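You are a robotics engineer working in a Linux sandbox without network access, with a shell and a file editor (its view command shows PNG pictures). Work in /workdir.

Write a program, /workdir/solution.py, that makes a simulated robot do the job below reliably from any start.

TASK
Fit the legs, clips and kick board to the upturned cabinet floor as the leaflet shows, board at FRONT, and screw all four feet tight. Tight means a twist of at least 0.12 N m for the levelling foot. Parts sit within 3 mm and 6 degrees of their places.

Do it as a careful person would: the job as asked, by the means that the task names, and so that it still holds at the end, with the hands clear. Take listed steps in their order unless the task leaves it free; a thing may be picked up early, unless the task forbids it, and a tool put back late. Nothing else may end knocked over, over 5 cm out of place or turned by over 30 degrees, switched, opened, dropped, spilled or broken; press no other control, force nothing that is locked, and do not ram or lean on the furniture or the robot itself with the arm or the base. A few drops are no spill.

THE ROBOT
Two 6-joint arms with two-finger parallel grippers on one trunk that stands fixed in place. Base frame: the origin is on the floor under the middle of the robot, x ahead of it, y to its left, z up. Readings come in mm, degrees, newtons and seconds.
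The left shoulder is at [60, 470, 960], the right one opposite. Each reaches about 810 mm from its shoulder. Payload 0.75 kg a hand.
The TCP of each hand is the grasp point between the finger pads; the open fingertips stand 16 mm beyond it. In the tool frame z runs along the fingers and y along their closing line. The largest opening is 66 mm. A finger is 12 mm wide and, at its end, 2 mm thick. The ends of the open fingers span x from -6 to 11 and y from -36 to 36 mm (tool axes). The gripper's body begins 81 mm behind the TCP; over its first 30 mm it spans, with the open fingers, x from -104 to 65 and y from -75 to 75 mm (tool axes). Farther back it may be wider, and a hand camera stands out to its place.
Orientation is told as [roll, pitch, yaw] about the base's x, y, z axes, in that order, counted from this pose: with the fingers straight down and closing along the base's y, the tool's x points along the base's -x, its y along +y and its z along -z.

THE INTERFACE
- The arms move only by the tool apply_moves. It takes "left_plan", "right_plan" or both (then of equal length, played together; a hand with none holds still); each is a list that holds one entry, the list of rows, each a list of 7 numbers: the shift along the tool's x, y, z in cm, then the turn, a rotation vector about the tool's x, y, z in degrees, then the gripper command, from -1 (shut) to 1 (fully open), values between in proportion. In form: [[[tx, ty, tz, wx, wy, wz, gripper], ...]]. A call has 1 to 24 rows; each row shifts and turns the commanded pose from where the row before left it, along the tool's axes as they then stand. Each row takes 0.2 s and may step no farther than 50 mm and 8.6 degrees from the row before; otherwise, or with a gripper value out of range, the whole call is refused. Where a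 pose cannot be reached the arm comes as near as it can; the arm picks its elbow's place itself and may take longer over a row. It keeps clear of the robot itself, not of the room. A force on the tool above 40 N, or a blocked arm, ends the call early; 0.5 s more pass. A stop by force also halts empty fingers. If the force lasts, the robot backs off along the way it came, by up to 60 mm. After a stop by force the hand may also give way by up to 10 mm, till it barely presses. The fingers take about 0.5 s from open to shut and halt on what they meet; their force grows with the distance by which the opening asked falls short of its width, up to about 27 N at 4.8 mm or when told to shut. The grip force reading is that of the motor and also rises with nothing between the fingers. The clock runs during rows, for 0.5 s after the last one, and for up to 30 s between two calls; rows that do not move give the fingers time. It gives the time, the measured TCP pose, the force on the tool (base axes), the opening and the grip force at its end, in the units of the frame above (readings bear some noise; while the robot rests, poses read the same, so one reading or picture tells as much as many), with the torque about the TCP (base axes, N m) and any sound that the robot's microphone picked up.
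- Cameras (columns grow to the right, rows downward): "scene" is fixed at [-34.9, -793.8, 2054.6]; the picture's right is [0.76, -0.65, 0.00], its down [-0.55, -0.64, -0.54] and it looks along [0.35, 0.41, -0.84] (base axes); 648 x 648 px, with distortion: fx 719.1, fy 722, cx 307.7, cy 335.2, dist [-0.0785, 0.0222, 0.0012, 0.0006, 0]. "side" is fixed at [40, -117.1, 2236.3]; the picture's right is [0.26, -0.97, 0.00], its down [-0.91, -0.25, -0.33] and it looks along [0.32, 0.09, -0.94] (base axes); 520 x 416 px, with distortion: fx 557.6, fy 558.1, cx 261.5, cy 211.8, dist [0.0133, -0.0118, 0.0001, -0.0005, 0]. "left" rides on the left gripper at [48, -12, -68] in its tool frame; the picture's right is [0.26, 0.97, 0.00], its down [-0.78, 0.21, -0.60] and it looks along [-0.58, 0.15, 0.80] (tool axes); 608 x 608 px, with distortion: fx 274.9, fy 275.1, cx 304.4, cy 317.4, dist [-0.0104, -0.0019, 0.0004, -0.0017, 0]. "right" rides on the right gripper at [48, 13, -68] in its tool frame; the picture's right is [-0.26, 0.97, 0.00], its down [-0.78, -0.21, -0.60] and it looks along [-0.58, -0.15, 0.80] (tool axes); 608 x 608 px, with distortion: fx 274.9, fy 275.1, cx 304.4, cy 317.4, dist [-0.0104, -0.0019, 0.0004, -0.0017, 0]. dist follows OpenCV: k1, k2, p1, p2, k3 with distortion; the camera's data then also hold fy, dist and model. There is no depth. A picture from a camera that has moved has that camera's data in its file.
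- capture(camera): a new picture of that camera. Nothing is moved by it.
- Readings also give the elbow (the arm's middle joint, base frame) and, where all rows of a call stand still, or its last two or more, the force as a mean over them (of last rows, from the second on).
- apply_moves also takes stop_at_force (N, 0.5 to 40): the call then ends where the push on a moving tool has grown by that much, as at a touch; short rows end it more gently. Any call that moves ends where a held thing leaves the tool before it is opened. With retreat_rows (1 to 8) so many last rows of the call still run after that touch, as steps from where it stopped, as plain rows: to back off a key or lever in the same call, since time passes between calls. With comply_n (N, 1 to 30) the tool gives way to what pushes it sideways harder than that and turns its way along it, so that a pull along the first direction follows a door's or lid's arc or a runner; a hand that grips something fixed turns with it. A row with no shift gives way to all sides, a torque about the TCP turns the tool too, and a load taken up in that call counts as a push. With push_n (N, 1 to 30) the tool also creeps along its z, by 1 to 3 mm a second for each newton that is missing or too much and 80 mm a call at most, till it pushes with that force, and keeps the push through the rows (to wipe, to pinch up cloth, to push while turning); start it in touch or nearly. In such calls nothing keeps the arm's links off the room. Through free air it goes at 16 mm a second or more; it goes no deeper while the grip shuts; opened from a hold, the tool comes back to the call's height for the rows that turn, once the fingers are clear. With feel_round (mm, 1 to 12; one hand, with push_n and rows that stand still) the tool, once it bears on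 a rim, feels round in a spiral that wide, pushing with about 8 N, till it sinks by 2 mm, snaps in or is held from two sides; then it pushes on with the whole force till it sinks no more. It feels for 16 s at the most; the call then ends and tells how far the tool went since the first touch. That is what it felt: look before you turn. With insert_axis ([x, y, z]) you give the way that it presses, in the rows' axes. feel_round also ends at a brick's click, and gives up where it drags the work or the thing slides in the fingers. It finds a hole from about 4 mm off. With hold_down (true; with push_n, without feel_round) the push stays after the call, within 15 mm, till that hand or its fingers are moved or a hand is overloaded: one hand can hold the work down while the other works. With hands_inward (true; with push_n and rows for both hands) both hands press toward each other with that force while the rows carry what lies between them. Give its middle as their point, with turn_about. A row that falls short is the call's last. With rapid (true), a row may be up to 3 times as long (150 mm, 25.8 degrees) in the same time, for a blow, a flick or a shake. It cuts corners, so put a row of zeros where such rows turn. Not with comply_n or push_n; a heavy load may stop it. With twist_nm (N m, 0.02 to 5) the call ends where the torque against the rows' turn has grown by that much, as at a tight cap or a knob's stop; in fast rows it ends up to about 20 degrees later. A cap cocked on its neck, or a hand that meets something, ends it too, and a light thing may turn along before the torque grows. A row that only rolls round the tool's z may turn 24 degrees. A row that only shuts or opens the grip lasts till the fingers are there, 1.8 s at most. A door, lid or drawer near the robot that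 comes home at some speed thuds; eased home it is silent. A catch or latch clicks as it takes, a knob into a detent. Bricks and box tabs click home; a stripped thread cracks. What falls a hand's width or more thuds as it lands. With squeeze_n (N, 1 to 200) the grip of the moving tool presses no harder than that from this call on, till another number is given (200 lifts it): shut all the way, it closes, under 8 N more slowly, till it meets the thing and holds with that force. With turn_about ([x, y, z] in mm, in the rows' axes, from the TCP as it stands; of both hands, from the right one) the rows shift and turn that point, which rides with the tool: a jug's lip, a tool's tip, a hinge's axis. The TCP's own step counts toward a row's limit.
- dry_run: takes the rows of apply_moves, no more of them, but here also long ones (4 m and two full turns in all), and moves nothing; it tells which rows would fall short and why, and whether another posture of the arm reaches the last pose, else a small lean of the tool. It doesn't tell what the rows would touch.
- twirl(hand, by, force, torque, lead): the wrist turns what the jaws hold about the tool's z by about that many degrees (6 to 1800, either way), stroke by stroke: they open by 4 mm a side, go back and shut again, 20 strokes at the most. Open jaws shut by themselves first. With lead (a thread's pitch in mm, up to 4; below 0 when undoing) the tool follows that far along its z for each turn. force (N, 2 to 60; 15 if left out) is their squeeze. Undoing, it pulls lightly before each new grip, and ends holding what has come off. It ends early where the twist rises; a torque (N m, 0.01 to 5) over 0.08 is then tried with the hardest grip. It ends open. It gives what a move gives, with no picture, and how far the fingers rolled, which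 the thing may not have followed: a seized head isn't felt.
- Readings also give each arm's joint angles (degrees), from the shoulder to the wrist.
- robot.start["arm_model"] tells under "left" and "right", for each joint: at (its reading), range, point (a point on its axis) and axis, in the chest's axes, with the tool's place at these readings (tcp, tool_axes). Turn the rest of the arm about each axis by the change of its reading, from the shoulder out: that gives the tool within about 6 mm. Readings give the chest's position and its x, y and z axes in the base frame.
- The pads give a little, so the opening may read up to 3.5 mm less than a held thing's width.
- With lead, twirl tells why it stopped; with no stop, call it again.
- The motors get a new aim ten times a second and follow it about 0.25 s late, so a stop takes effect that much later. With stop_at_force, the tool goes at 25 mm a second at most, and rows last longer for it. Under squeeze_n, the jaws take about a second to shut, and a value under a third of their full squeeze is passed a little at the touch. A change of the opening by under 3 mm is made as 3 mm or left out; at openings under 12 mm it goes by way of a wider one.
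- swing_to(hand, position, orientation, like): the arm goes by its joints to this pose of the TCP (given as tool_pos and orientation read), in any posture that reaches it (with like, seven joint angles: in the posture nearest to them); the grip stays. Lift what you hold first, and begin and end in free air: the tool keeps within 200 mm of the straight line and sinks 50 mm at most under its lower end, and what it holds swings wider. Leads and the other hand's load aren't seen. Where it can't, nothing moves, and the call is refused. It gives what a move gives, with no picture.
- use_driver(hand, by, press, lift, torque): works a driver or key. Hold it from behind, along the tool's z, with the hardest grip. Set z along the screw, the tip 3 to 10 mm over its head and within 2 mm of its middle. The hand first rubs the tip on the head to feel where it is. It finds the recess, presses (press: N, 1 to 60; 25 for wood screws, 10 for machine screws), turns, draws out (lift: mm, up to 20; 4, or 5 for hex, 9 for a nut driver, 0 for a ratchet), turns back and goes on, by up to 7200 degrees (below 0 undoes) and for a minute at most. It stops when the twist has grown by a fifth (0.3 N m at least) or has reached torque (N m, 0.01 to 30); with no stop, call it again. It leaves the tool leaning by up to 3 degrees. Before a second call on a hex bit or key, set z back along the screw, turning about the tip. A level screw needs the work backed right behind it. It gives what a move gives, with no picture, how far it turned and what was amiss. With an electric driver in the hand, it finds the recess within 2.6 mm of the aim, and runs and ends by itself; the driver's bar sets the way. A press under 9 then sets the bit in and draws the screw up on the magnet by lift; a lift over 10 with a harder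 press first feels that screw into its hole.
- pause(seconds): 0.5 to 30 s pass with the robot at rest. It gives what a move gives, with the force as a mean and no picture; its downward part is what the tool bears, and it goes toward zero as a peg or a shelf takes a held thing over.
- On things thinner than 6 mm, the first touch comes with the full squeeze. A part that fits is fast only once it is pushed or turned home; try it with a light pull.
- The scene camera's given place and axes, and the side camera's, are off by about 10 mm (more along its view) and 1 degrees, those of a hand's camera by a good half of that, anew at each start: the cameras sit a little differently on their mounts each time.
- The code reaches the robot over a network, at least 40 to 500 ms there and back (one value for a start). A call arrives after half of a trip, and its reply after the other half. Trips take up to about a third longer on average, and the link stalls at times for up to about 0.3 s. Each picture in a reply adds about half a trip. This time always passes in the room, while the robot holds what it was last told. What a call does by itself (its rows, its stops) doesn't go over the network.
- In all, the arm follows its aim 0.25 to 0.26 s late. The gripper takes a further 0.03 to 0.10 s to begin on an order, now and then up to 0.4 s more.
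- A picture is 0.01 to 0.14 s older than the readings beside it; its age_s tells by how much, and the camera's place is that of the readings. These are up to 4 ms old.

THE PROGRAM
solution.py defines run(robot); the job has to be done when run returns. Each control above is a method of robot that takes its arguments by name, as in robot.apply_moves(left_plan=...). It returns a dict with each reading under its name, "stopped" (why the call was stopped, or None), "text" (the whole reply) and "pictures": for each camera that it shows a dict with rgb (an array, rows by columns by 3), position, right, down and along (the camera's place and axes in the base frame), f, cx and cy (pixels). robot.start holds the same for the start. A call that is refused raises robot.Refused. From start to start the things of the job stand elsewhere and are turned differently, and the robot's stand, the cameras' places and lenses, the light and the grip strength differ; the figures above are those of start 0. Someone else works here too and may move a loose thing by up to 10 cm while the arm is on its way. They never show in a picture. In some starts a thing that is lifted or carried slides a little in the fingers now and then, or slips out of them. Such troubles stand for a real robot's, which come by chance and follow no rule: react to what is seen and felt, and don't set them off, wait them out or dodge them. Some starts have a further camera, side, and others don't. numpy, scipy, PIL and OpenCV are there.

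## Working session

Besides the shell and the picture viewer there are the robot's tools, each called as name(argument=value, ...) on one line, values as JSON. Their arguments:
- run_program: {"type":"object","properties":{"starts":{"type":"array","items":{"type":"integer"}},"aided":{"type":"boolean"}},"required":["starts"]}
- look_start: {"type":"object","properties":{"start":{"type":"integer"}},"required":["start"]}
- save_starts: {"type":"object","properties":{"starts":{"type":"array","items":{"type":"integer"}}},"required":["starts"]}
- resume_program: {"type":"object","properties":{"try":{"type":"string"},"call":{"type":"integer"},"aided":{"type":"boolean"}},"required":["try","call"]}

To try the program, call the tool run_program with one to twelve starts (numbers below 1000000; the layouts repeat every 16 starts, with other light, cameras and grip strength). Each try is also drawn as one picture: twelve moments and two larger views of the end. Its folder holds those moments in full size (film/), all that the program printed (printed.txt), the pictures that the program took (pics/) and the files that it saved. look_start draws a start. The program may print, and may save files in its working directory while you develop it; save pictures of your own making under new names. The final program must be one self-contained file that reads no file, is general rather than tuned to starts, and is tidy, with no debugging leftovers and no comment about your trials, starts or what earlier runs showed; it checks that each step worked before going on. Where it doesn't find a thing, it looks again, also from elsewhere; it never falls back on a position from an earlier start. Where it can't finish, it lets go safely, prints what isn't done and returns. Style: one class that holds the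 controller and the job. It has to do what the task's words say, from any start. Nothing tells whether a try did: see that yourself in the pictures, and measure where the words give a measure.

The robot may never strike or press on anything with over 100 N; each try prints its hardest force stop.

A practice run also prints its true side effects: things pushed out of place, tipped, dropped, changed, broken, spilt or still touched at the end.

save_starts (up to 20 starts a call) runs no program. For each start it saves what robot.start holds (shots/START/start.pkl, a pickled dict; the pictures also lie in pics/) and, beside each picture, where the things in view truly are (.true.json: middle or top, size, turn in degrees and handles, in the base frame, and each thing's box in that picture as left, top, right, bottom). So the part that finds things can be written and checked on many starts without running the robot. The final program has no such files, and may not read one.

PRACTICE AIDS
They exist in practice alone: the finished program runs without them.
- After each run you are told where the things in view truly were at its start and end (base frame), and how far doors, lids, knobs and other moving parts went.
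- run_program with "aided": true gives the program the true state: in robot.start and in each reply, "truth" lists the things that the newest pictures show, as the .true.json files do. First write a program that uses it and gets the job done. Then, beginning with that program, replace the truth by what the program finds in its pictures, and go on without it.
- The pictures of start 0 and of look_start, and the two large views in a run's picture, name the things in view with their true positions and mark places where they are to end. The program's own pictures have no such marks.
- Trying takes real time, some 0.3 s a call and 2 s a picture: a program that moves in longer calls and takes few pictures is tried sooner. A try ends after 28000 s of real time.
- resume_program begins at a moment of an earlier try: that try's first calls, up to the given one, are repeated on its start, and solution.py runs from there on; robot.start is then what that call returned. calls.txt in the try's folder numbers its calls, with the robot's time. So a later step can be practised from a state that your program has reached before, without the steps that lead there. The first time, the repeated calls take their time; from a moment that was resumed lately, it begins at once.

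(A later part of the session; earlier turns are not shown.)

```bash
cd /workdir && cat src/60_seeing.py src/70_planning.py
```

```text
    # ------------------------------------------------------------ seeing

    def capture(self, arm):
        view = read_picture(self.robot.capture(camera=arm.side)['pictures'][arm.side])
        view.read, view.opening = view.told @ inv(arm.told_mount), self.width(arm)
        return view

    def camera(self, arm):
        return self.pose_of(arm) @ arm.mount

    def scene(self, arm, things=None):
        back = inv(self.camera(arm))
        return [(thing.kind, back @ self.pose_of(thing)) for thing in (self.things if things is None else things)]

    def outline(self, arm, view, thing):
        """The thing's pose in the camera and its visible edges."""
        others = [other for other in self.things if other is not thing]
        scene = self.scene(arm, [thing] + others) + [('table', inv(self.camera(arm)) @ pose((0, 0, TABLE_Z)))]
        return scene[0][1], contour(view, scene, 0)

    def correct(self, arm, view, chosen):
        """Moves all poses until the outlines of the chosen things fit, and notes how well they do."""
        size = len(self.covariance)
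        change, spread, visible = np.zeros(size), self.covariance, []
        for thing in chosen:
            T, outline = self.outline(arm, view, thing)
            thing.points = 0
            if len(outline.points) < FEW_POINTS:
                continue
            J, E = twist_rows(edge_rows(view, T, outline, 1), T), self.errors_between(thing, arm)
            visible.append(Record(thing=thing, errors=E))
            S = E @ spread @ E.T
            if np.mean((J @ S * J).sum(1)) > 1.5 ** 2:
                step, support = align(view, T, outline, 2 * S)
                if support > 0.25:
                    A = 30 * J.T @ J / len(J)
                    gain = spread @ E.T @ np.linalg.solve(np.eye(6) + A @ S, A)
                    self.nudge(gain @ step)
                    change, spread = change + gain @ step, spread - gain @ E @ spread
        for k, reach in enumerate((4, 4, 3, 2.5, 2.5, 2.5)):
            information, pull = np.zeros((size, size)), np.zeros(size)
            for item, (_, T) in zip(visible, self.scene(arm, [item.thing for item in visible])):
                if k % 3 == 0:
                    item.outline, item.thing.points = self.outline(arm, view, item.thing)[1], 0
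                if len(item.outline.points) >= FEW_POINTS:
                    rows, E = edge_rows(view, T, item.outline, reach), item.errors
                    J = twist_rows(rows, T)
                    weighted = J.T * rows.weight * EDGE_WEIGHT
                    limit = np.linalg.inv(np.eye(6) + weighted @ J * SHAPE_SPREAD ** 2)
                    information += E.T @ limit @ weighted @ J @ E
                    pull -= E.T @ limit @ weighted @ rows.miss
                    item.thing.share, item.thing.points = rows.fits.mean(), len(J)
            spread = np.linalg.solve(np.eye(size) + self.covariance @ information, self.covariance)
            step = spread @ (pull + information @ change) - change
            self.nudge(step)
            change += step
        self.covariance = (spread + spread.T) / 2

    def fit(self, arm, view):
        """Corrects the filter by a picture, leaving out the things that don't fit it."""
        before, chosen, poor = self.snapshot(), self.things, []
        while True:
            self.correct(arm, view, chosen)
            worse = [(thing, thing.share, thing.points) for thing in chosen if self.missed(thing)]
            if not worse:
                return
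            chosen, poor = [thing for thing in chosen if self.seen(thing)], poor + worse
            self.restore(before)
            for thing in self.things:
                thing.points = 0
            for thing, share, points in poor:
                thing.share, thing.points = share, points

    def seen(self, thing):
        return thing.points > 0 and thing.share >= POOR_FIT

    def missed(self, thing):
        return thing.points > 0 and thing.share < POOR_FIT

    def merit(self, arm, view, thing):
        """Edge points that fit count for a pose, and those that don't count against it."""
        T, outline = self.outline(arm, view, thing)
        return (edge_rows(view, T, outline, 2.5).fits - 0.6).sum() if len(outline.points) else 0.0

    def best_turn(self, arm, view, thing):
        """Adds up, look by look, how well a part's edges fit at each turn about its own axis;
        gives the turn at which they fit clearly better, else 0."""
        start, angles, votes = thing.local, SPINS[thing.kind], thing.votes
        for k, angle in enumerate(angles):
            thing.local = start @ upright((0, 0, 0), angle)
            votes[k] += self.merit(arm, view, thing)
        thing.local = start
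        votes[:] = np.maximum(votes - votes.max(), -15)
        return wrapped(angles[np.argmax(votes)], PARTS[thing.kind].period) if votes[0] < -2 else 0

    def floor(self):
        """The height of the table or the panel at each cell of the grid."""
        height = np.full(GRID.shape[:2], TABLE_Z)
        for panel in self.all_of('panel'):
            local = apply(inv(self.pose_of(panel)), np.dstack([GRID, height]))
            height[(np.abs(local[..., :2]) < BOUNDS['panel'].high[:2]).all(2)] += PANEL_TOP
        return height

    def try_seed(self, arm, view, kind, T):
        """Adds a thing near pose T if its outline fits the picture there; a first board has a rest."""
        before, board = self.snapshot(), kind == 'board'
        thing = self.new_thing(kind, inv(self.pose_of(arm)) @ T, (3, 7 if board else 3, 3, 5, 5, 4), arm)
        self.loosen(thing, (0, 0, 25, 0, 0, 0), facing(T[:3, 3], self.camera(arm)[:3, 3]))
        self.reparent(thing, None)
        self.constrain(thing, lambda U: (U[2, 3] - T[2, 3], U[2, 0], U[2, 1]), (6 if board else 0.05, 0.001, 0.001))
        new = [thing]
        if board and not self.all_of('rest'):
            new.append(self.new_thing('rest', pose((0, 0, -REST_HEIGHT)), (1, 2, 0.1, 0, 0, 0.5), thing))
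            self.reparent(new[1], None)
            self.constrain(new[1], lambda U: [U[2, 3] - TABLE_Z], [0.1])
        prior = self.snapshot()
        self.correct(arm, view, new)
        turn = kind in SPINS and thing.points and thing.share > 0.25 and self.best_turn(arm, view, thing)
        if turn:
            turn += wrapped(yaw_of(thing.local) - yaw_of(T))
            self.restore(prior)
            self.turn(thing, turn)
            self.correct(arm, view, new)
        log('    seed', kind, T[:2, 3], thing.share, thing.points)
        if thing.points >= 50 and thing.share > GOOD_FIT:
            thing.trust = thing.share
            return thing
        self.restore(before)

    def find(self, arm, view, kinds):
        """Looks for more things of these kinds; each takes the place of one that was missed."""
        likeness = likenesses(view, self.camera(arm))
        self.bare |= on_grid(view, self.camera(arm), likeness['table'], TABLE_Z, 0) > 0.7
        for kind in kinds:
            for T in self.candidates(arm, view, likeness, kind):
                if sum(thing.doubt == 0 for thing in self.all_of(kind)) >= COUNTS[kind] + (COUNTS[kind] > 1):
                    break
                thing = self.may_stand(kind, T) and self.try_seed(arm, view, kind, T)
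                if thing:
                    self.welcome(thing)

    def candidates(self, arm, view, likeness, kind):
        """Poses at which to try such a thing: where the colours suggest one, and at its empty seats."""
        known = [thing for thing in self.things if thing.doubt == 0 and (thing.kind != 'panel' or kind == 'board')]
        panels = self.scene(arm, self.all_of('panel'))
        mask = covered(view, self.scene(arm, known) + [('leaflet', T @ LEAFLET) for _, T in panels]) & (kind != 'panel')
        masked = {material: np.where(mask, UNSEEN, image) for material, image in likeness.items()}
        floor = np.full(GRID.shape[:2], TABLE_Z) if kind in ('panel', 'board') else self.floor()
        found = seeds(view, self.camera(arm), masked, kind, floor)[:COUNTS[kind] + 2]
        return [raised(T, REST_HEIGHT * (kind == 'board')) for T in found] + [
            self.pose_of(self.panel) @ step.place for step in self.steps
            if step.kind == kind and step.failures and step.thing is None and panels]

    def may_stand(self, kind, T):
        """Whether a thing can be there: over the table, and not inside another one."""
        middle = apply(T, [(0, 0, 30 if T[2, 3] > TABLE_Z + PANEL_TOP + 2 else 12)])
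        inside = [gaps(thing.kind, self.pose_of(thing), middle)[0] < 8 for thing in self.things
                  if thing.doubt == 0 and thing.kind != 'rest' and (thing.kind == kind or not thing.fitted)]
        return kind == 'panel' or cv2.pointPolygonTest(self.table(), middle[0, :2].tolist(), True) > -10 and not any(inside)

    def welcome(self, thing):
        """Lets a newly found thing replace the nearest one of its kind that was missed."""
        T = self.pose_of(thing)
        rivals = sorted(((np.linalg.norm(self.pose_of(other)[:2, 3] - T[:2, 3]), k, other)
                         for k, other in enumerate(self.all_of(thing.kind)) if other.doubt and not other.fitted))
        if rivals and (rivals[0][0] < 30 or len(self.all_of(thing.kind)) > COUNTS[thing.kind]):
            for child in self.things:
                if child.parent is rivals[0][2]:
                    child.parent = thing
            self.forget(rivals[0][2])

    def reconsider(self, arm, view, prior, thing, gain, change):
        """Fits the picture anew after a change to the prior, which stays if the thing gains that much."""
        unchanged, merit = self.snapshot(), self.merit(arm, view, thing)
        self.restore(prior)
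        change()
        changed = self.snapshot()
        self.fit(arm, view)
        log('    again', thing.kind, gain, merit, self.merit(arm, view, thing), thing.share)
        if self.seen(thing) and thing.share > 0.55 and self.merit(arm, view, thing) > merit + gain:
            return changed
        self.restore(unchanged)
        return prior

    def study(self, arm, view, search=()):
        """Takes in a picture: follows the things that moved a little and looks for those that are gone."""
        self.moved_to(arm, view.read)
        hide_fingers(view, arm.mount, view.opening)
        loose = [thing for thing in self.things if not thing.fitted]
        for thing in loose:
            self.loosen(thing, *((HELD, self.pose_of(arm)) if thing is arm.held else (AT_REST,)))
        prior = self.snapshot()
        self.fit(arm, view)
        for thing in loose:
            sure = thing.kind != 'leg' and (thing is arm.held or thing.share > 0.85)
            if thing.kind in SPINS and thing.points and not sure:
                turn = self.best_turn(arm, view, thing)
                if turn:
                    prior = self.reconsider(arm, view, prior, thing, -1, lambda: self.turn(thing, turn))
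            if thing.points >= 40 and thing.share < GOOD_FIT:
                moved = (SLID, self.pose_of(arm)) if thing is arm.held else (PUSHED,)
                prior = self.reconsider(arm, view, prior, thing, 0.15 * thing.points, lambda: self.loosen(thing, *moved))
        for thing in self.things:
            if self.seen(thing):
                thing.doubt = 0
                thing.trust += min(thing.points / 200, 0.4) * (thing.share - thing.trust)
            elif thing.points >= 40 and np.linalg.norm(self.scene(arm, [thing])[0][1][:3, 3]) < 330:
                thing.doubt, self.lost_at = thing.doubt + 1, self.pose_of(thing)[:2, 3]
        gone = {thing.kind for thing in loose if thing.doubt and thing.points and thing is not arm.held}
        kinds = [kind for kind in COUNTS if kind in gone or kind in search]
        if kinds:
            self.find(arm, view, kinds)
        for thing in loose:
            if thing.doubt > 3 and thing.kind in PARTS and thing is not arm.held:
                self.forget(thing)

    def look(self, arm, search=()):
        view = self.capture(arm)
        self.study(arm, view, search)
        return view
    # ------------------------------------------------------------ planning

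    def obstacles(self, without=None):
        return ([(thing.kind, self.pose_of(thing)) for thing in self.things if thing is not without]
                + [('table', pose((0, 0, TABLE_Z)))]
                + [('leaflet', self.pose_of(panel) @ LEAFLET) for panel in self.all_of('panel')])

    def room(self, arm, tools, opening, obstacles, load=()):
        """The gaps that the hand and the points of its load leave to each obstacle at each pose."""
        points = np.vstack([hand_points(opening), np.reshape(load, (-1, 3))])
        cloud = (points @ tools[:, :3, :3].transpose(0, 2, 1) + tools[:, None, :3, 3]).reshape(-1, 3)
        return np.array([gaps(kind, T, cloud).reshape(len(tools), -1).min(1) for kind, T in obstacles])

    def strain(self, arm, tools, tilt):
        """A cost for each tool pose: of nearing the joints' limits, of a twisted wrist, of another tilt."""
        q, fingers = inverse(arm.shoulder + arm.errors[:3], tools), tools[:, :3, 2]
        wrists = tools[:, :3, 3] - HAND * fingers - arm.shoulder - arm.errors[:3]
        spare = np.min([REACH - np.linalg.norm(wrists, axis=1),
                        4 * (JOINT_HIGH[1] - q[:, 1] + arm.errors[[4, 9]].sum()),
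                        1.5 * np.minimum(q - JOINT_LOW, JOINT_HIGH - q)[:, 2:].min(1)], 0)
        heading = np.cross(tools[:, :3, 1], (0, 0, 1))
        twisted = np.degrees(np.arccos((heading * unit(wrists * (1, 1, 0))).sum(1).clip(-1, 1)))
        tilted = np.degrees(np.arccos(-fingers[:, 2].clip(-1, 1)))
        cost = 4 * np.exp(-spare.clip(0) / 8) + (twisted / 50) ** 2 + ((tilted - tilt) / 20) ** 2
        return np.where((spare > 0) & (twisted < 150), cost, np.inf)

    def grip_costs(self, arm, thing, T, rough=False):
        """The cost of each grip on the thing at pose T; a rough one leaves the surroundings out."""
        part = PARTS[thing.kind]
        tools = T @ part.grips.poses
        cost = self.strain(arm, tools.reshape(-1, 4, 4), part.tilt).reshape(len(tools), -1) + part.grips.extra
        usable = cost < 14
        cost[~usable] = np.inf
        if usable.any() and not rough:
            room = self.room(arm, tools[usable], part.opening, self.obstacles(thing))
            own = self.room(arm, tools[usable], part.opening, [(thing.kind, T)])[0]
            cost[usable] += np.where((room.min(0) > 3) & (own > 3), crowding(room), np.inf)
        return cost

    def family_costs(self, thing, T, rough=False):
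        """For both arms, the least cost among grips that differ only by a turn that doesn't show."""
        alike = 360 // PARTS[thing.kind].period
        return np.array([self.grip_costs(arm, thing, T, rough).reshape(alike, -1).min(0) for arm in self.arms])

    def table(self):
        """The outline of the table as far as it was seen bare."""
        bare = cv2.morphologyEx(self.bare, cv2.MORPH_OPEN, np.ones((7, 7), np.uint8))
        count, labels = cv2.connectedComponents(cv2.dilate(bare, np.ones((9, 9), np.uint8)))
        widest = np.argmax(np.bincount(labels[bare > 0], minlength=count))
        corners = [apply(self.pose_of(panel), HULLS['panel'])[:, :2] for panel in self.all_of('panel')]
        points = np.vstack([GRID[(labels == widest) & (bare > 0)], GRID[50, 230], *corners])
        return cv2.convexHull(points.astype(np.float32))

    def spots(self, kind):
        """Poses on the panel and on the table at which such a thing would stand firmly."""
        panel, table = self.pose_of(self.panel), self.table()
        base = [(0, -50, 0), (0, 50, 0)] if kind == 'board' else [(0, 0, 0)]
        for x in range(-205, 120, 20):
            for y in range(-340, 341, 20):
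                for yaw in PARTS[kind].yaws:
                    spot = upright((x, y, 0), yaw)
                    if (np.abs(apply(spot, base)) <= (118 if kind == 'board' else 108, 125, 0)).all():
                        yield panel @ raised(spot, PANEL_TOP)
                    elif all(cv2.pointPolygonTest(table, p[:2].tolist(), True) > 30 for p in apply(panel @ spot, base)):
                        yield panel @ spot

    def is_free(self, thing, T, reserved=()):
        hull = apply(T, HULLS[thing.kind].clip((-np.inf, -np.inf, 8)))
        return all(gaps(kind, other, hull).min() > 6 for kind, other in self.obstacles(thing) + list(reserved))

    def plan_route(self, thing, goal):
        """The first carry on the thing's best way to the goal, which may lead over spots between."""
        places = [self.pose_of(thing), goal]
        costs = np.array([self.family_costs(thing, T) for T in places])
        costs[1] += np.resize(8.0 * PARTS[thing.kind].grips.blind, costs.shape[2])
        if costs.sum(0).min() > DETOUR + 2 * costs.min((1, 2)).sum():
            places += list(self.spots(thing.kind))
            costs = np.array(list(costs) + [self.family_costs(thing, T, True) + 1.5 for T in places[2:]])
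        costs, checked = costs.reshape(len(places), -1), {0, 1}
        while True:
            cost, hold, route = cheapest_route(costs)
            if cost == np.inf:
                return Record(cost=cost)
            if checked.issuperset(route):
                break
            k = next(k for k in route if k not in checked)
            costs[k] = self.family_costs(thing, places[k]).ravel() if self.is_free(thing, places[k]) else np.inf
            checked.add(k)
        side, family = divmod(hold, costs.shape[1] // 2)
        own = self.grip_costs(self.arms[side], thing, places[0]).reshape(-1, costs.shape[1] // 2)
        grip = PARTS[thing.kind].grips.poses.reshape(len(own), -1, 4, 4)[np.argmin(own[:, family]), family]
        return Record(cost=cost, arm=self.arms[side], grip=grip, spot=places[route[0]] if route else None)

    def hold_costs(self, arm, places):
        """The cost of bringing the thing in the hand to each of these poses."""
        part, tools = PARTS[arm.held.kind], np.array(places) @ inv(arm.held.local)
        cost = self.strain(arm, tools, np.degrees(np.arccos(-tools[0, 2, 2])))
        usable = np.isfinite(cost)
        if usable.any():
            room = self.room(arm, tools[usable], part.opening, self.obstacles(arm.held))
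            cost[usable] += np.where(room.min(0) > 1, crowding(room), np.inf)
        return cost

    def best_like(self, arm, place):
        """Of the poses on the panel that look like this one, the best for the thing in the hand."""
        alike = [place @ upright((0, 0, 0), turn) for turn in range(0, 360, PARTS[arm.held.kind].period)]
        cost = self.hold_costs(arm, self.pose_of(self.panel) @ np.array(alike))
        log('   like', cost.min())
        return alike[np.argmin(cost)] if cost.min() < 30 else None

    def plan_view(self, point, things):
        """The arm and its pose from which most is seen of these things around a point."""
        best, view = Record(cost=np.inf), read_picture(self.robot.start['pictures']['left'])
        hide_fingers(view, self.arms[0].mount, FULL_OPENING)
        for arm in self.arms:
            bearing = np.degrees(np.arctan2(*(point - arm.shoulder)[1::-1]))
            tools = np.array([hand_pose(point, bearing + turn, tilt) @ pose((-12, 0, -distance))
                              for turn in (-60, -30, 0, 30, 60) for tilt in (0, 15, 30, 45) for distance in (75, 115)])
            room = self.room(arm, tools, FULL_OPENING, self.obstacles())
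            costs = np.where(room.min(0) > 12, self.strain(arm, tools, 20), np.inf) + arm.parked
            for cost, tool in zip(costs[costs < 6], tools[costs < 6]):
                back = inv(tool @ arm.mount)
                scene = [(thing.kind, back @ self.pose_of(thing)) for thing in things + self.things]
                cost += sum(400 / (10 + len(contour(view, scene, i).points)) for i in range(len(things)))
                if cost < best.cost:
                    best = Record(cost=cost, arm=arm, tool=tool)
        return best

    def plan_strokes(self, foot):
        """The arm, its grip on the foot and the widest good range of headings for turning it."""
        axis = upright(apply(self.pose_of(self.panel), (*foot.local[:2, 3], FOOT_END)))
        best = Record(cost=np.inf)
        for arm in self.arms:
            costs = self.grip_costs(arm, foot, axis)
            for span in range(2, 15):
                windows = np.array([np.roll(costs, k, 0) for k in range(span + 1)])
                total = (windows.max(0) + windows.mean(0)) / 2 + 45 / span
                first, variant = np.unravel_index(np.argmin(total), total.shape)
                if total[first, variant] < best.cost:
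                    best = Record(cost=total[first, variant], arm=arm, first=10 * first, span=10 * span,
                                  grip=PARTS['foot'].grips.poses[0, variant])
        return best

    def travel(self, arm, goal, opening=None):
        """Goes up, across at the lowest height that clears everything, and down to the goal."""
        start, obstacles = self.pose_of(arm), self.obstacles(arm.held)
        load = apply(arm.held.local, HULLS[arm.held.kind]) if arm.held else ()
        for height in np.arange(min(start[2, 3], goal[2, 3]), TABLE_Z + 330, 15).tolist() + [TABLE_Z + 330]:
            up, over = (raised(T, max(0, height - T[2, 3])) for T in (start, goal))
            corner = self.joints_for(arm, up)
            across = self.arc(arm, corner, self.joints_for(arm, over))
            tools = np.array([self.true_tool(arm, q) for q in [corner] + across])
            if self.room(arm, tools, FULL_OPENING, obstacles, load).min() > 22:
                break
        rise = self.line(arm, start, up) + [corner] if up[2, 3] > start[2, 3] else []
        sink = [across[-1]] + self.line(arm, over, goal) if over[2, 3] > goal[2, 3] else []
        arm.trim = np.zeros(6)
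        self.follow(arm, rise + across + sink, opening)
```

```bash
cd /workdir && cat src/80_handling.py; cat dev/wrap.py; cat build.sh
```

```text
    # ------------------------------------------------------------ finding the parts

    def park(self, arm):
        if not arm.parked:
            self.travel(arm, hand_pose((260, 450 * arm.outward, 1040), 0, 0))
            arm.parked = True

    def use(self, arm):
        for other in self.arms:
            if other is not arm:
                self.park(other)

    def view_from(self, arm, position, heading, tilt):
        self.use(arm)
        self.travel(arm, hand_pose(np.multiply(position, (1, arm.outward, 1)), heading * arm.outward, tilt),
                    FULL_OPENING)
        return self.capture(arm)

    def lacking(self):
        return [kind for kind, count in COUNTS.items()
                if sum(thing.fitted or not thing.doubt for thing in self.all_of(kind)) < count]

    def survey(self):
        """Finds where each hand's camera truly sits, and what is on the table."""
        for arm in self.arms:
            self.take_over(arm)
        for arm in self.arms:
            views = [self.view_from(arm, *SURVEY[0])]
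            self.set_fingers(arm, 0)
            shut = self.capture(arm)
            self.set_fingers(arm, FULL_OPENING)
            views += [self.view_from(arm, *place) for place in SURVEY[1:]]
            arm.mount, share = calibrate_mount(views, shut, arm.told_mount)
            log('mount', arm.side, untwist(inv(arm.told_mount) @ arm.mount), share)
            for view in views:
                self.study(arm, view, self.lacking() or ['clip'])
            self.moved_to(arm, self.read_pose(arm.side))

    def search(self, needed):
        """Looks for lacking parts, first where one was last seen; everywhere if a needed one is lacking."""
        def remoteness(arm, place):
            return np.linalg.norm(np.multiply(place[0][:2], (1, arm.outward)) + (30, 0) - self.lost_at) + 60 * arm.parked

        places = sorted(((arm, place) for arm in self.arms for place in SEARCH), key=lambda pair: remoteness(*pair))
        for k, (arm, place) in enumerate(places):
            if not self.lacking() or k >= 4 and not set(needed) & set(self.lacking()):
                return
            log('search', self.lacking())
            self.study(arm, self.view_from(arm, *place), self.lacking())

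    # ------------------------------------------------------------ handling the parts

    def approach(self, arm, thing, grip):
        """Looks at the thing from above its grip; False if it isn't as the plan took it to be."""
        part, planned = PARTS[thing.kind], self.pose_of(thing)
        self.use(arm)
        self.travel(arm, raised(planned @ grip, part.hover), part.opening)
        self.look(arm, ('leg', 'foot', 'clip'))
        if not (self.knows(thing) and self.seen(thing) and max(thing.share, thing.trust) > 0.56):
            thing.doubt, self.lost_at = thing.doubt + 1, planned[:2, 3]
            raise Setback(f'a {thing.kind} is not where it was')
        change, tool = untwist(inv(planned) @ self.pose_of(thing)), self.pose_of(thing) @ grip
        room = self.room(arm, tool[None], part.opening, self.obstacles(thing)).min()
        log('   approach', change, room)
        return np.linalg.norm(change[:3]) < 12 and abs(change[5]) < 8 and room > 1.5

    def grasp(self, arm, thing, grip):
        """Takes hold of the thing from above its grip."""
        part, hand = PARTS[thing.kind], inv(self.pose_of(thing) @ grip)
        self.settle(arm, raised(inv(hand), part.hover), 2.5, 8, 2)
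        self.sink(arm, raised(inv(hand), 5))
        self.look(arm)
        if self.missed(thing) or not self.knows(thing):
            raise Setback(f'a {thing.kind} is not between the fingers')
        if thing.kind == 'leg':
            grip = upright((0, 0, 0), yaw_of(hand @ self.pose_of(thing) @ grip)) @ grip
        self.settle(arm, self.pose_of(thing) @ grip, 1.0, 1.5)
        self.set_fingers(arm, 0, squeeze_n=200)
        log('   width', self.width(arm), self.reading[arm.side + '_grasp_force'])
        if not part.widths[0] < self.width(arm) < part.widths[1]:
            self.forget(thing)
            raise Setback(f'the fingers did not close on a {thing.kind}')
        self.reparent(thing, arm)
        self.loosen(thing, (0.4, 2, 0.4, 1, 1, 1), self.pose_of(arm))
        ends = [(0, y, grip[2, 3]) for y in ((-40, 40) if thing.kind == 'board' else [0])]
        self.constrain(thing, lambda T: apply(T, ends)[:, 1], [0.4] * len(ends))
        arm.held, thing.fitted = thing, False

    def lift(self, arm):
        self.rise(arm, 12)
        self.look(arm)

    def tool_at(self, arm, place, height):
        """The tool's pose at which the thing in the hand is this high over a place on the panel."""
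        return raised(self.pose_of(self.panel) @ place, height) @ inv(arm.held.local)

    def carry(self, arm, place, height):
        self.check_reach(arm, self.tool_at(arm, place, 0))
        self.travel(arm, self.tool_at(arm, place, height))
        self.look(arm)

    def release(self, arm, height=30):
        thing = arm.held
        self.relax(arm)
        self.reparent(thing, self.panel)
        arm.held = None
        self.set_fingers(arm, PARTS[thing.kind].opening)
        self.loosen(thing, (0.7, 0.7, 1, 2, 2, 1.5))
        self.loosen(self.panel, (0.5, 0.5, 0, 0, 0, 0.2))
        self.rise(arm, height)

    def set_down(self, arm, spot):
        """Stands the thing in the hand at a spot that is given on the panel."""
        thing = arm.held
        self.carry(arm, spot, 20)
        self.settle(arm, self.tool_at(arm, spot, 8), 2, 4)
        if all(self.press(arm, self.tool_at(arm, spot, 0), push) > 2.5 for push in (1, 5)):
            raise Setback(f'a {thing.kind} does not come down')
        self.release(arm)
        self.constrain(thing, lambda T: (T[2, 3] - spot[2, 3], T[2, 0], T[2, 1]), (0.1, 0.002, 0.002))
        if spot[2, 3] < PANEL_TOP / 2:
            self.reparent(thing, None)
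        self.look(arm)

    def put_aside(self, arm):
        """Stands the thing in the hand at the nearest good spot."""
        spots = list(self.spots(arm.held.kind))
        spots += [upright(spot[:3, 3], yaw_of(self.pose_of(arm.held))) for spot in spots[::len(PARTS[arm.held.kind].yaws)]]
        here = self.pose_of(arm.held)[:3, 3]
        cost = self.hold_costs(arm, spots) + [np.linalg.norm(spot[:3, 3] - here) / 60 for spot in spots]
        seats = [(step.kind, self.pose_of(self.panel) @ step.place) for step in self.steps]
        for k in np.argsort(cost)[:np.isfinite(cost).sum()]:
            if self.is_free(arm.held, spots[k], seats):
                return self.set_down(arm, inv(self.pose_of(self.panel)) @ spots[k])
        raise Setback(f'there is no room for a {arm.held.kind}')

    def offset(self, step, thing):
        """The step's place, turned as the thing is where that doesn't show, and the thing's twist from it."""
        T, period = inv(self.pose_of(self.panel)) @ self.pose_of(thing), PARTS[step.kind].period
        place = step.place @ upright((0, 0, 0), period * round(yaw_of(T) / period) * (period < 360))
        return place, untwist(inv(place) @ T)

    def threaded(self, step, thing):
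        """Whether the thing is past all that it may catch on, if not quite in the step's place."""
        return np.abs(self.offset(step, thing)[1][:3]).max() < 7

    def choose(self, step):
        """The loose part that is easiest to bring to the step's place, with its first carry."""
        def effort(thing):
            here, there = (self.family_costs(thing, T) for T in (self.pose_of(thing), goal))
            return min((here + there).min(), here.min() + min(there.min(), 100) + 2 * DETOUR)

        goal = self.pose_of(self.panel) @ step.place
        known = sorted(self.all_of(step.kind), key=lambda thing: (not thing.fitted, thing.doubt, -thing.trust))
        loose = [thing for thing in known[:COUNTS[step.kind]] if not (thing.fitted or thing.doubt)]
        in_the_way = [thing for thing in loose if np.linalg.norm(self.offset(step, thing)[1][:2]) < 45]
        for thing in sorted(in_the_way or loose, key=effort):
            plan = self.plan_route(thing, goal)
            if plan.cost < np.inf:
                return thing, plan
        raise Setback(f'no {step.kind} can be brought to its place')

    def fetch(self, step):
        """Gets a part into a hand that can put it in; gives that arm and the pose to bring it to."""
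        for _ in range(8):
            thing, plan = self.choose(step)
            log('plan', step.name, self.pose_of(thing)[:3, 3], plan.arm.side, plan.cost, 'tilt', np.degrees(np.arccos(-plan.grip[2, 2])), 'z', plan.grip[2, 3], None if plan.spot is None else untwist(inv(self.pose_of(self.panel)) @ plan.spot))
            place = step.place if plan.spot is None else inv(self.pose_of(self.panel)) @ plan.spot
            if self.approach(plan.arm, thing, plan.grip):
                self.grasp(plan.arm, thing, plan.grip)
                if plan.spot is None and self.threaded(step, thing):
                    return plan.arm, self.offset(step, thing)[0]
                self.lift(plan.arm)
                place = self.best_like(plan.arm, place)
                if place is None:
                    self.put_aside(plan.arm)
                elif plan.spot is None:
                    return plan.arm, place
                else:
                    self.set_down(plan.arm, place)
        raise Setback(f'no {step.kind} came to hand')

    def lower(self, arm, place, top, ahead):
        """Lowers the thing in the hand past a height at which it may catch, that far toward FRONT
        from its place; gives the place, turned as it went in."""
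        part = PARTS[arm.held.kind]
        for x, y, turn in (retry for retry in RETRIES if part.wiggle or not retry[2]):
            aim = pose((1.7 * x - ahead, 1.7 * y, 0)) @ place @ upright((0, 0, 0), part.wiggle * turn)
            self.shift(arm, self.tool_at(arm, aim, top + 7), 10)
            self.look(arm)
            self.settle(arm, self.tool_at(arm, aim, top + 5), 0.6 + ahead / 4, 2.5, 0.5 if arm.held.kind == 'board' else 1)
            if any(self.press(arm, self.tool_at(arm, aim, top - 8), push) < 4 for push in (1, 6)):
                return place @ upright((0, 0, 0), part.wiggle * turn)
            self.relax(arm)
            self.loosen(self.panel, (0.5, 0.5, 0, 0, 0, 0.2))
            self.loosen(arm.held, (0.3, 0.1, 0.3, 0.3, 1, 0.3), self.pose_of(arm))
        raise Setback(f'a {arm.held.kind} does not go in')

    def in_place(self, step, thing):
        """Whether the thing was last seen in the step's place; if so, it counts as fitted there."""
        if not self.knows(thing) or thing.doubt:
            return False
        if thing.parent is not self.panel:
            self.reparent(thing, self.panel)
        (place, error), (sideways, upward, angle) = self.offset(step, thing), PARTS[step.kind].limits
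        log('   offset', step.name, error, thing.share, thing.points)
        turned = np.linalg.norm(error[3:5] if step.kind in ('leg', 'foot') else error[3:])
        thing.fitted = np.linalg.norm(error[:2]) < sideways and error[2] < upward and turned < angle
        if thing.fitted:
            self.constrain(thing, lambda T: untwist(inv(place) @ T), SEATED[step.kind])
        return thing.fitted

    def inspect(self, steps):
        """Takes a fresh look at the parts of these steps around each clip among them, and opens
        again the steps whose parts are out of place."""
        for step in steps:
            step.thing.fitted = False
            self.loosen(step.thing, DISTURBED[step.kind])
        for clip in [step for step in steps if step.kind == 'clip']:
            things = [step.thing for step in steps if step is clip or step.kind != 'clip']
            plan = self.plan_view(apply(self.pose_of(self.panel) @ clip.place, (-EYE, 0, 14)), things)
            log('inspect', plan.arm.side, plan.cost)
            self.use(plan.arm)
            self.travel(plan.arm, plan.tool, FULL_OPENING)
            self.look(plan.arm)
        for step in steps:
            if not self.in_place(step, step.thing):
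                step.thing, step.done = None, False

    def eyes_off(self):
        """By how much the eyes of both clips lie off their places."""
        return np.mean([apply(step.thing.local, (-EYE, 0, 0)) - apply(step.place, (-EYE, 0, 0))
                        for step in self.steps if step.kind == 'clip'], 0) * (1, 1, 0)

    def put_in(self, step):
        arm, place = self.fetch(step)
        thing, part = arm.held, PARTS[step.kind]
        checkpoint(self, 'held ' + step.name)
        if not self.threaded(step, thing):
            aim = pose(self.eyes_off()) @ place if step.kind == 'board' else place
            self.carry(arm, aim, part.catches[0][0] + 20)
            for catch in part.catches:
                aim = self.lower(arm, aim, *catch)
            place = place if step.kind == 'board' else aim
        if self.miss(arm, self.tool_at(arm, place, 0))[1] > 14:
            self.sink(arm, self.tool_at(arm, place, 8))
        if all(self.press(arm, self.tool_at(arm, place, 0), push) > part.slack for push in (part.push, 12)):
            raise Setback(f'a {step.kind} does not come down to its seat')
        self.release(arm)
        step.thing = thing
        if step.kind == 'board':
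            self.inspect([other for other in self.steps if other.kind in ('clip', 'board')])
        else:
            self.loosen(thing, (0, 0, part.slack / 2, 0, 0, 0))
            self.look(arm)
            step.thing = thing if self.in_place(step, thing) else None
        if step.thing is None:
            raise Setback(f'the {step.name} does not sit right')

    def screw(self, step):
        """Turns a foot down in strokes until it stops the hand twice running and stands straight."""
        foot, plan = step.thing, self.plan_strokes(step.thing)
        if plan.cost == np.inf:
            raise Setback(f'no hand can turn the {step.name}')
        arm, axis = plan.arm, step.place[:2, 3]
        log('strokes', arm.side, plan.cost, plan.first, plan.span, 'tilt', np.degrees(np.arccos(-plan.grip[2, 2])))

        def tool(turned, lead=0.0):
            middle = apply(self.pose_of(self.panel), (*axis, foot.local[2, 3] - lead * turned / 360))
            return upright(middle, plan.first - turned) @ plan.grip

        def stroke(start, end, pace, lead=0.0):
            return [self.joints_for(arm, tool(angle, lead))
                    for angle in np.linspace(start, end, int(abs(end - start) / pace) + 2)[1:]]

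        self.use(arm)
        self.travel(arm, raised(tool(0), 30), FULL_OPENING)
        self.look(arm)
        self.settle(arm, raised(tool(0), 30), 2.5, 8, 2)
        self.sink(arm, raised(tool(0), 3))
        self.look(arm)
        turned, idle, stops = 0, 0, 0
        while turned < 2200 and foot.doubt < 2:
            last = stops or foot.local[2, 3] < FOOT_END + 0.8 + PITCH * plan.span / 360
            self.settle(arm, tool(0), 1.5, 1.8, 3)
            self.set_fingers(arm, 0, 5, squeeze_n=TIGHTENING if last else RUNNING)
            log('   width', self.width(arm), self.reading[arm.side + '_grasp_force'])
            if not PARTS['foot'].widths[0] < self.width(arm) < PARTS['foot'].widths[1]:
                break
            path = stroke(0, 25, 2.5) if stops else stroke(0, plan.span, 4 if last else 7, PITCH)
            stopped = 'torque grew' in self.follow(arm, path, push=5 if stops else 2.5, twist_nm=TIGHT)
            angle = -wrapped(yaw_of(self.pose_of(arm) @ inv(tool(0))))
            log('   stroke', angle, np.array(self.miss(arm, tool(angle))), self.width(arm), self.reading[arm.side + '_force'], self.reading[arm.side + '_ft_torque'])
            foot.local = raised(foot.local, -np.clip(foot.local[2, 3] - FOOT_END, 0, PITCH * angle / 360))
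            self.follow(arm, stroke(angle, 0, 8)[:-1] + self.dip(arm, tool(0), tool(0)), FULL_OPENING)
            self.trim(arm, tool(0))
            self.loosen(foot, (0.1, 0.1, 0.6, 0.7, 0.7, 0), self.pose_of(self.panel) @ pose((*axis, SOCKET_TOP)))
            self.loosen(self.panel, (0.4, 0.4, 0, 0, 0, 0.3))
            self.look(arm)
            down = foot.local[2, 3] < FOOT_END + 1.2
            turned, idle, stops = turned + max(angle, 50), (idle + angle) * down, (stops + 1) * stopped
            log('   foot', turned, foot.local[:3, 3], lean_of(foot.local), foot.share, stops, idle)
            if down and (stops > 1 or idle > 540) and np.linalg.norm(foot.local[:2, 3] - axis) < 2.3:
                self.rise(arm, 30)
                return
        raise Setback(f'the {step.name} does not come tight')

    # ------------------------------------------------------------ the job

    def recover(self):
        """Frees both hands after a setback."""
        for arm in self.arms:
            if arm.held:
                self.put_aside(arm)
            elif not arm.parked:
                self.set_fingers(arm, max(arm.opening, min(self.width(arm) + 20, FULL_OPENING)))
                self.rise(arm, max(0, TABLE_Z + 150 - self.pose_of(arm)[2, 3]))

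    def clear_board(self):
        """Takes the board out of its place, where it would be in the way of the parts below it."""
        step = next(step for step in self.steps if step.kind == 'board')
        for board in self.all_of('board'):
            if np.linalg.norm(self.offset(step, board)[1][:2]) < 20:
                step.thing, step.done, board.fitted = None, False, False
                plan = self.plan_route(board, self.pose_of(board))
                if plan.cost == np.inf or not self.approach(plan.arm, board, plan.grip):
                    raise Setback('the board cannot be taken out')
                self.grasp(plan.arm, board, plan.grip)
                self.lift(plan.arm)
                self.put_aside(plan.arm)
                self.inspect([other for other in self.steps if other.kind == 'clip' and other.thing])

    def do(self, step):
        self.recover() if step.failures else None
        self.search(('panel', step.kind))
        if not self.all_of('panel'):
            raise Setback('the panel is not found')
        if step.kind == 'clip':
            self.clear_board()
        if step.thing is None:
            self.put_in(step)
            checkpoint(self, step.name)
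        if step.kind == 'foot':
            self.screw(step)
            checkpoint(self, 'tight ' + step.name)
        step.done = True
        if all(other.done for other in self.steps):
            self.inspect([other for other in self.steps if other.kind in DISTURBED])

    def work(self):
        if not self.things:
            self.survey()
            checkpoint(self, 'surveyed')
        while not all(step.done for step in self.steps):
            step = next(step for step in self.steps if not step.done)
            try:
                self.do(step)
            except Setback as setback:
                step.failures += 1
                log('SETBACK', setback)
                if step.failures > 5:
                    return
        for arm in self.arms:
            self.park(arm)

# ---- development: logging, checkpoints, drawings
import gzip
LOG = open('debug.txt', 'w'); R = None
def log(*a):
    print(f'[{R.n}]' if R else '', *[round(float(x), 2) if isinstance(x, (float, np.floating)) else x for x in a], file=LOG, flush=True)
exec(open('/workdir/dev/draw.py').read())
def state_of(f): return {k: v for k, v in f.__dict__.items() if k != 'robot'}
_study = Fitter.study; _capture = Fitter.capture
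def capture(self, arm):
    v = _capture(self, arm); v.n = R.n; return v
def study(self, arm, view, search=()):
    os.makedirs('st', exist_ok=True)
    with gzip.open(f'st/{view.n:04d}.pkl.gz', 'wb', 1) as o: pickle.dump((state_of(self), arm.side, view.read, view.opening, list(search)), o)
    t0 = time.process_time(); _study(self, arm, view, search)
    log('  look', view.n, arm.side, f'{time.process_time() - t0:.1f}s', ' '.join(f'{t.kind[:2]}{i}{"H" if t is arm.held else ""}:{t.share:.2f}/{t.points}{"?" * t.doubt}' for i, t in enumerate(self.things) if t.points or t.doubt))
    if arm.held: log('       in hand', untwist(arm.held.local))
    cv2.imwrite(f'st/fit_{view.n:04d}_0.jpg', drawn(self, arm, view, 1.5, str(view.n))[:800], [1, 88])
Fitter.study = study; Fitter.capture = capture
def checkpoint(f, name):
    name = name.replace(' ', '_')
    pickle.dump((R.n, state_of(f)), open(f'cp_{R.n:04d}_{name}.pkl', 'wb')); log('CHECKPOINT', name, 'call', R.n, 'time', f.reading['time'])
    R.save()
def begin(robot):
    global R
    R = Recorder(robot)
    if robot.start['time'] > 0.5:
        f = Fitter.__new__(Fitter); R.n, d = pickle.load(open(open('/workdir/resume.txt').read().strip(), 'rb')); f.__dict__.update(d); f.robot = R
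        log('resumed', f.reading['time'], robot.start['time'])
    else:
        f = Fitter(R)
    return f
def run(robot):
    f = begin(robot)
    try:
        f.work()
    except Exception:
        log(traceback.format_exc()); print(traceback.format_exc()[-600:])
    finally:
        R.save()
        print('calls', R.n, 'time', f.reading['time'], 'undone', [s.name for s in f.steps if not s.done], 'failures', sum(s.failures for s in f.steps))
#!/bin/bash
# build.sh            -> the final program;   build.sh dev/a.py dev/b.py -> with development files appended
cd /workdir; cat src/*.py "$@" > solution.py; python3 -m py_compile solution.py && wc -l solution.py
```

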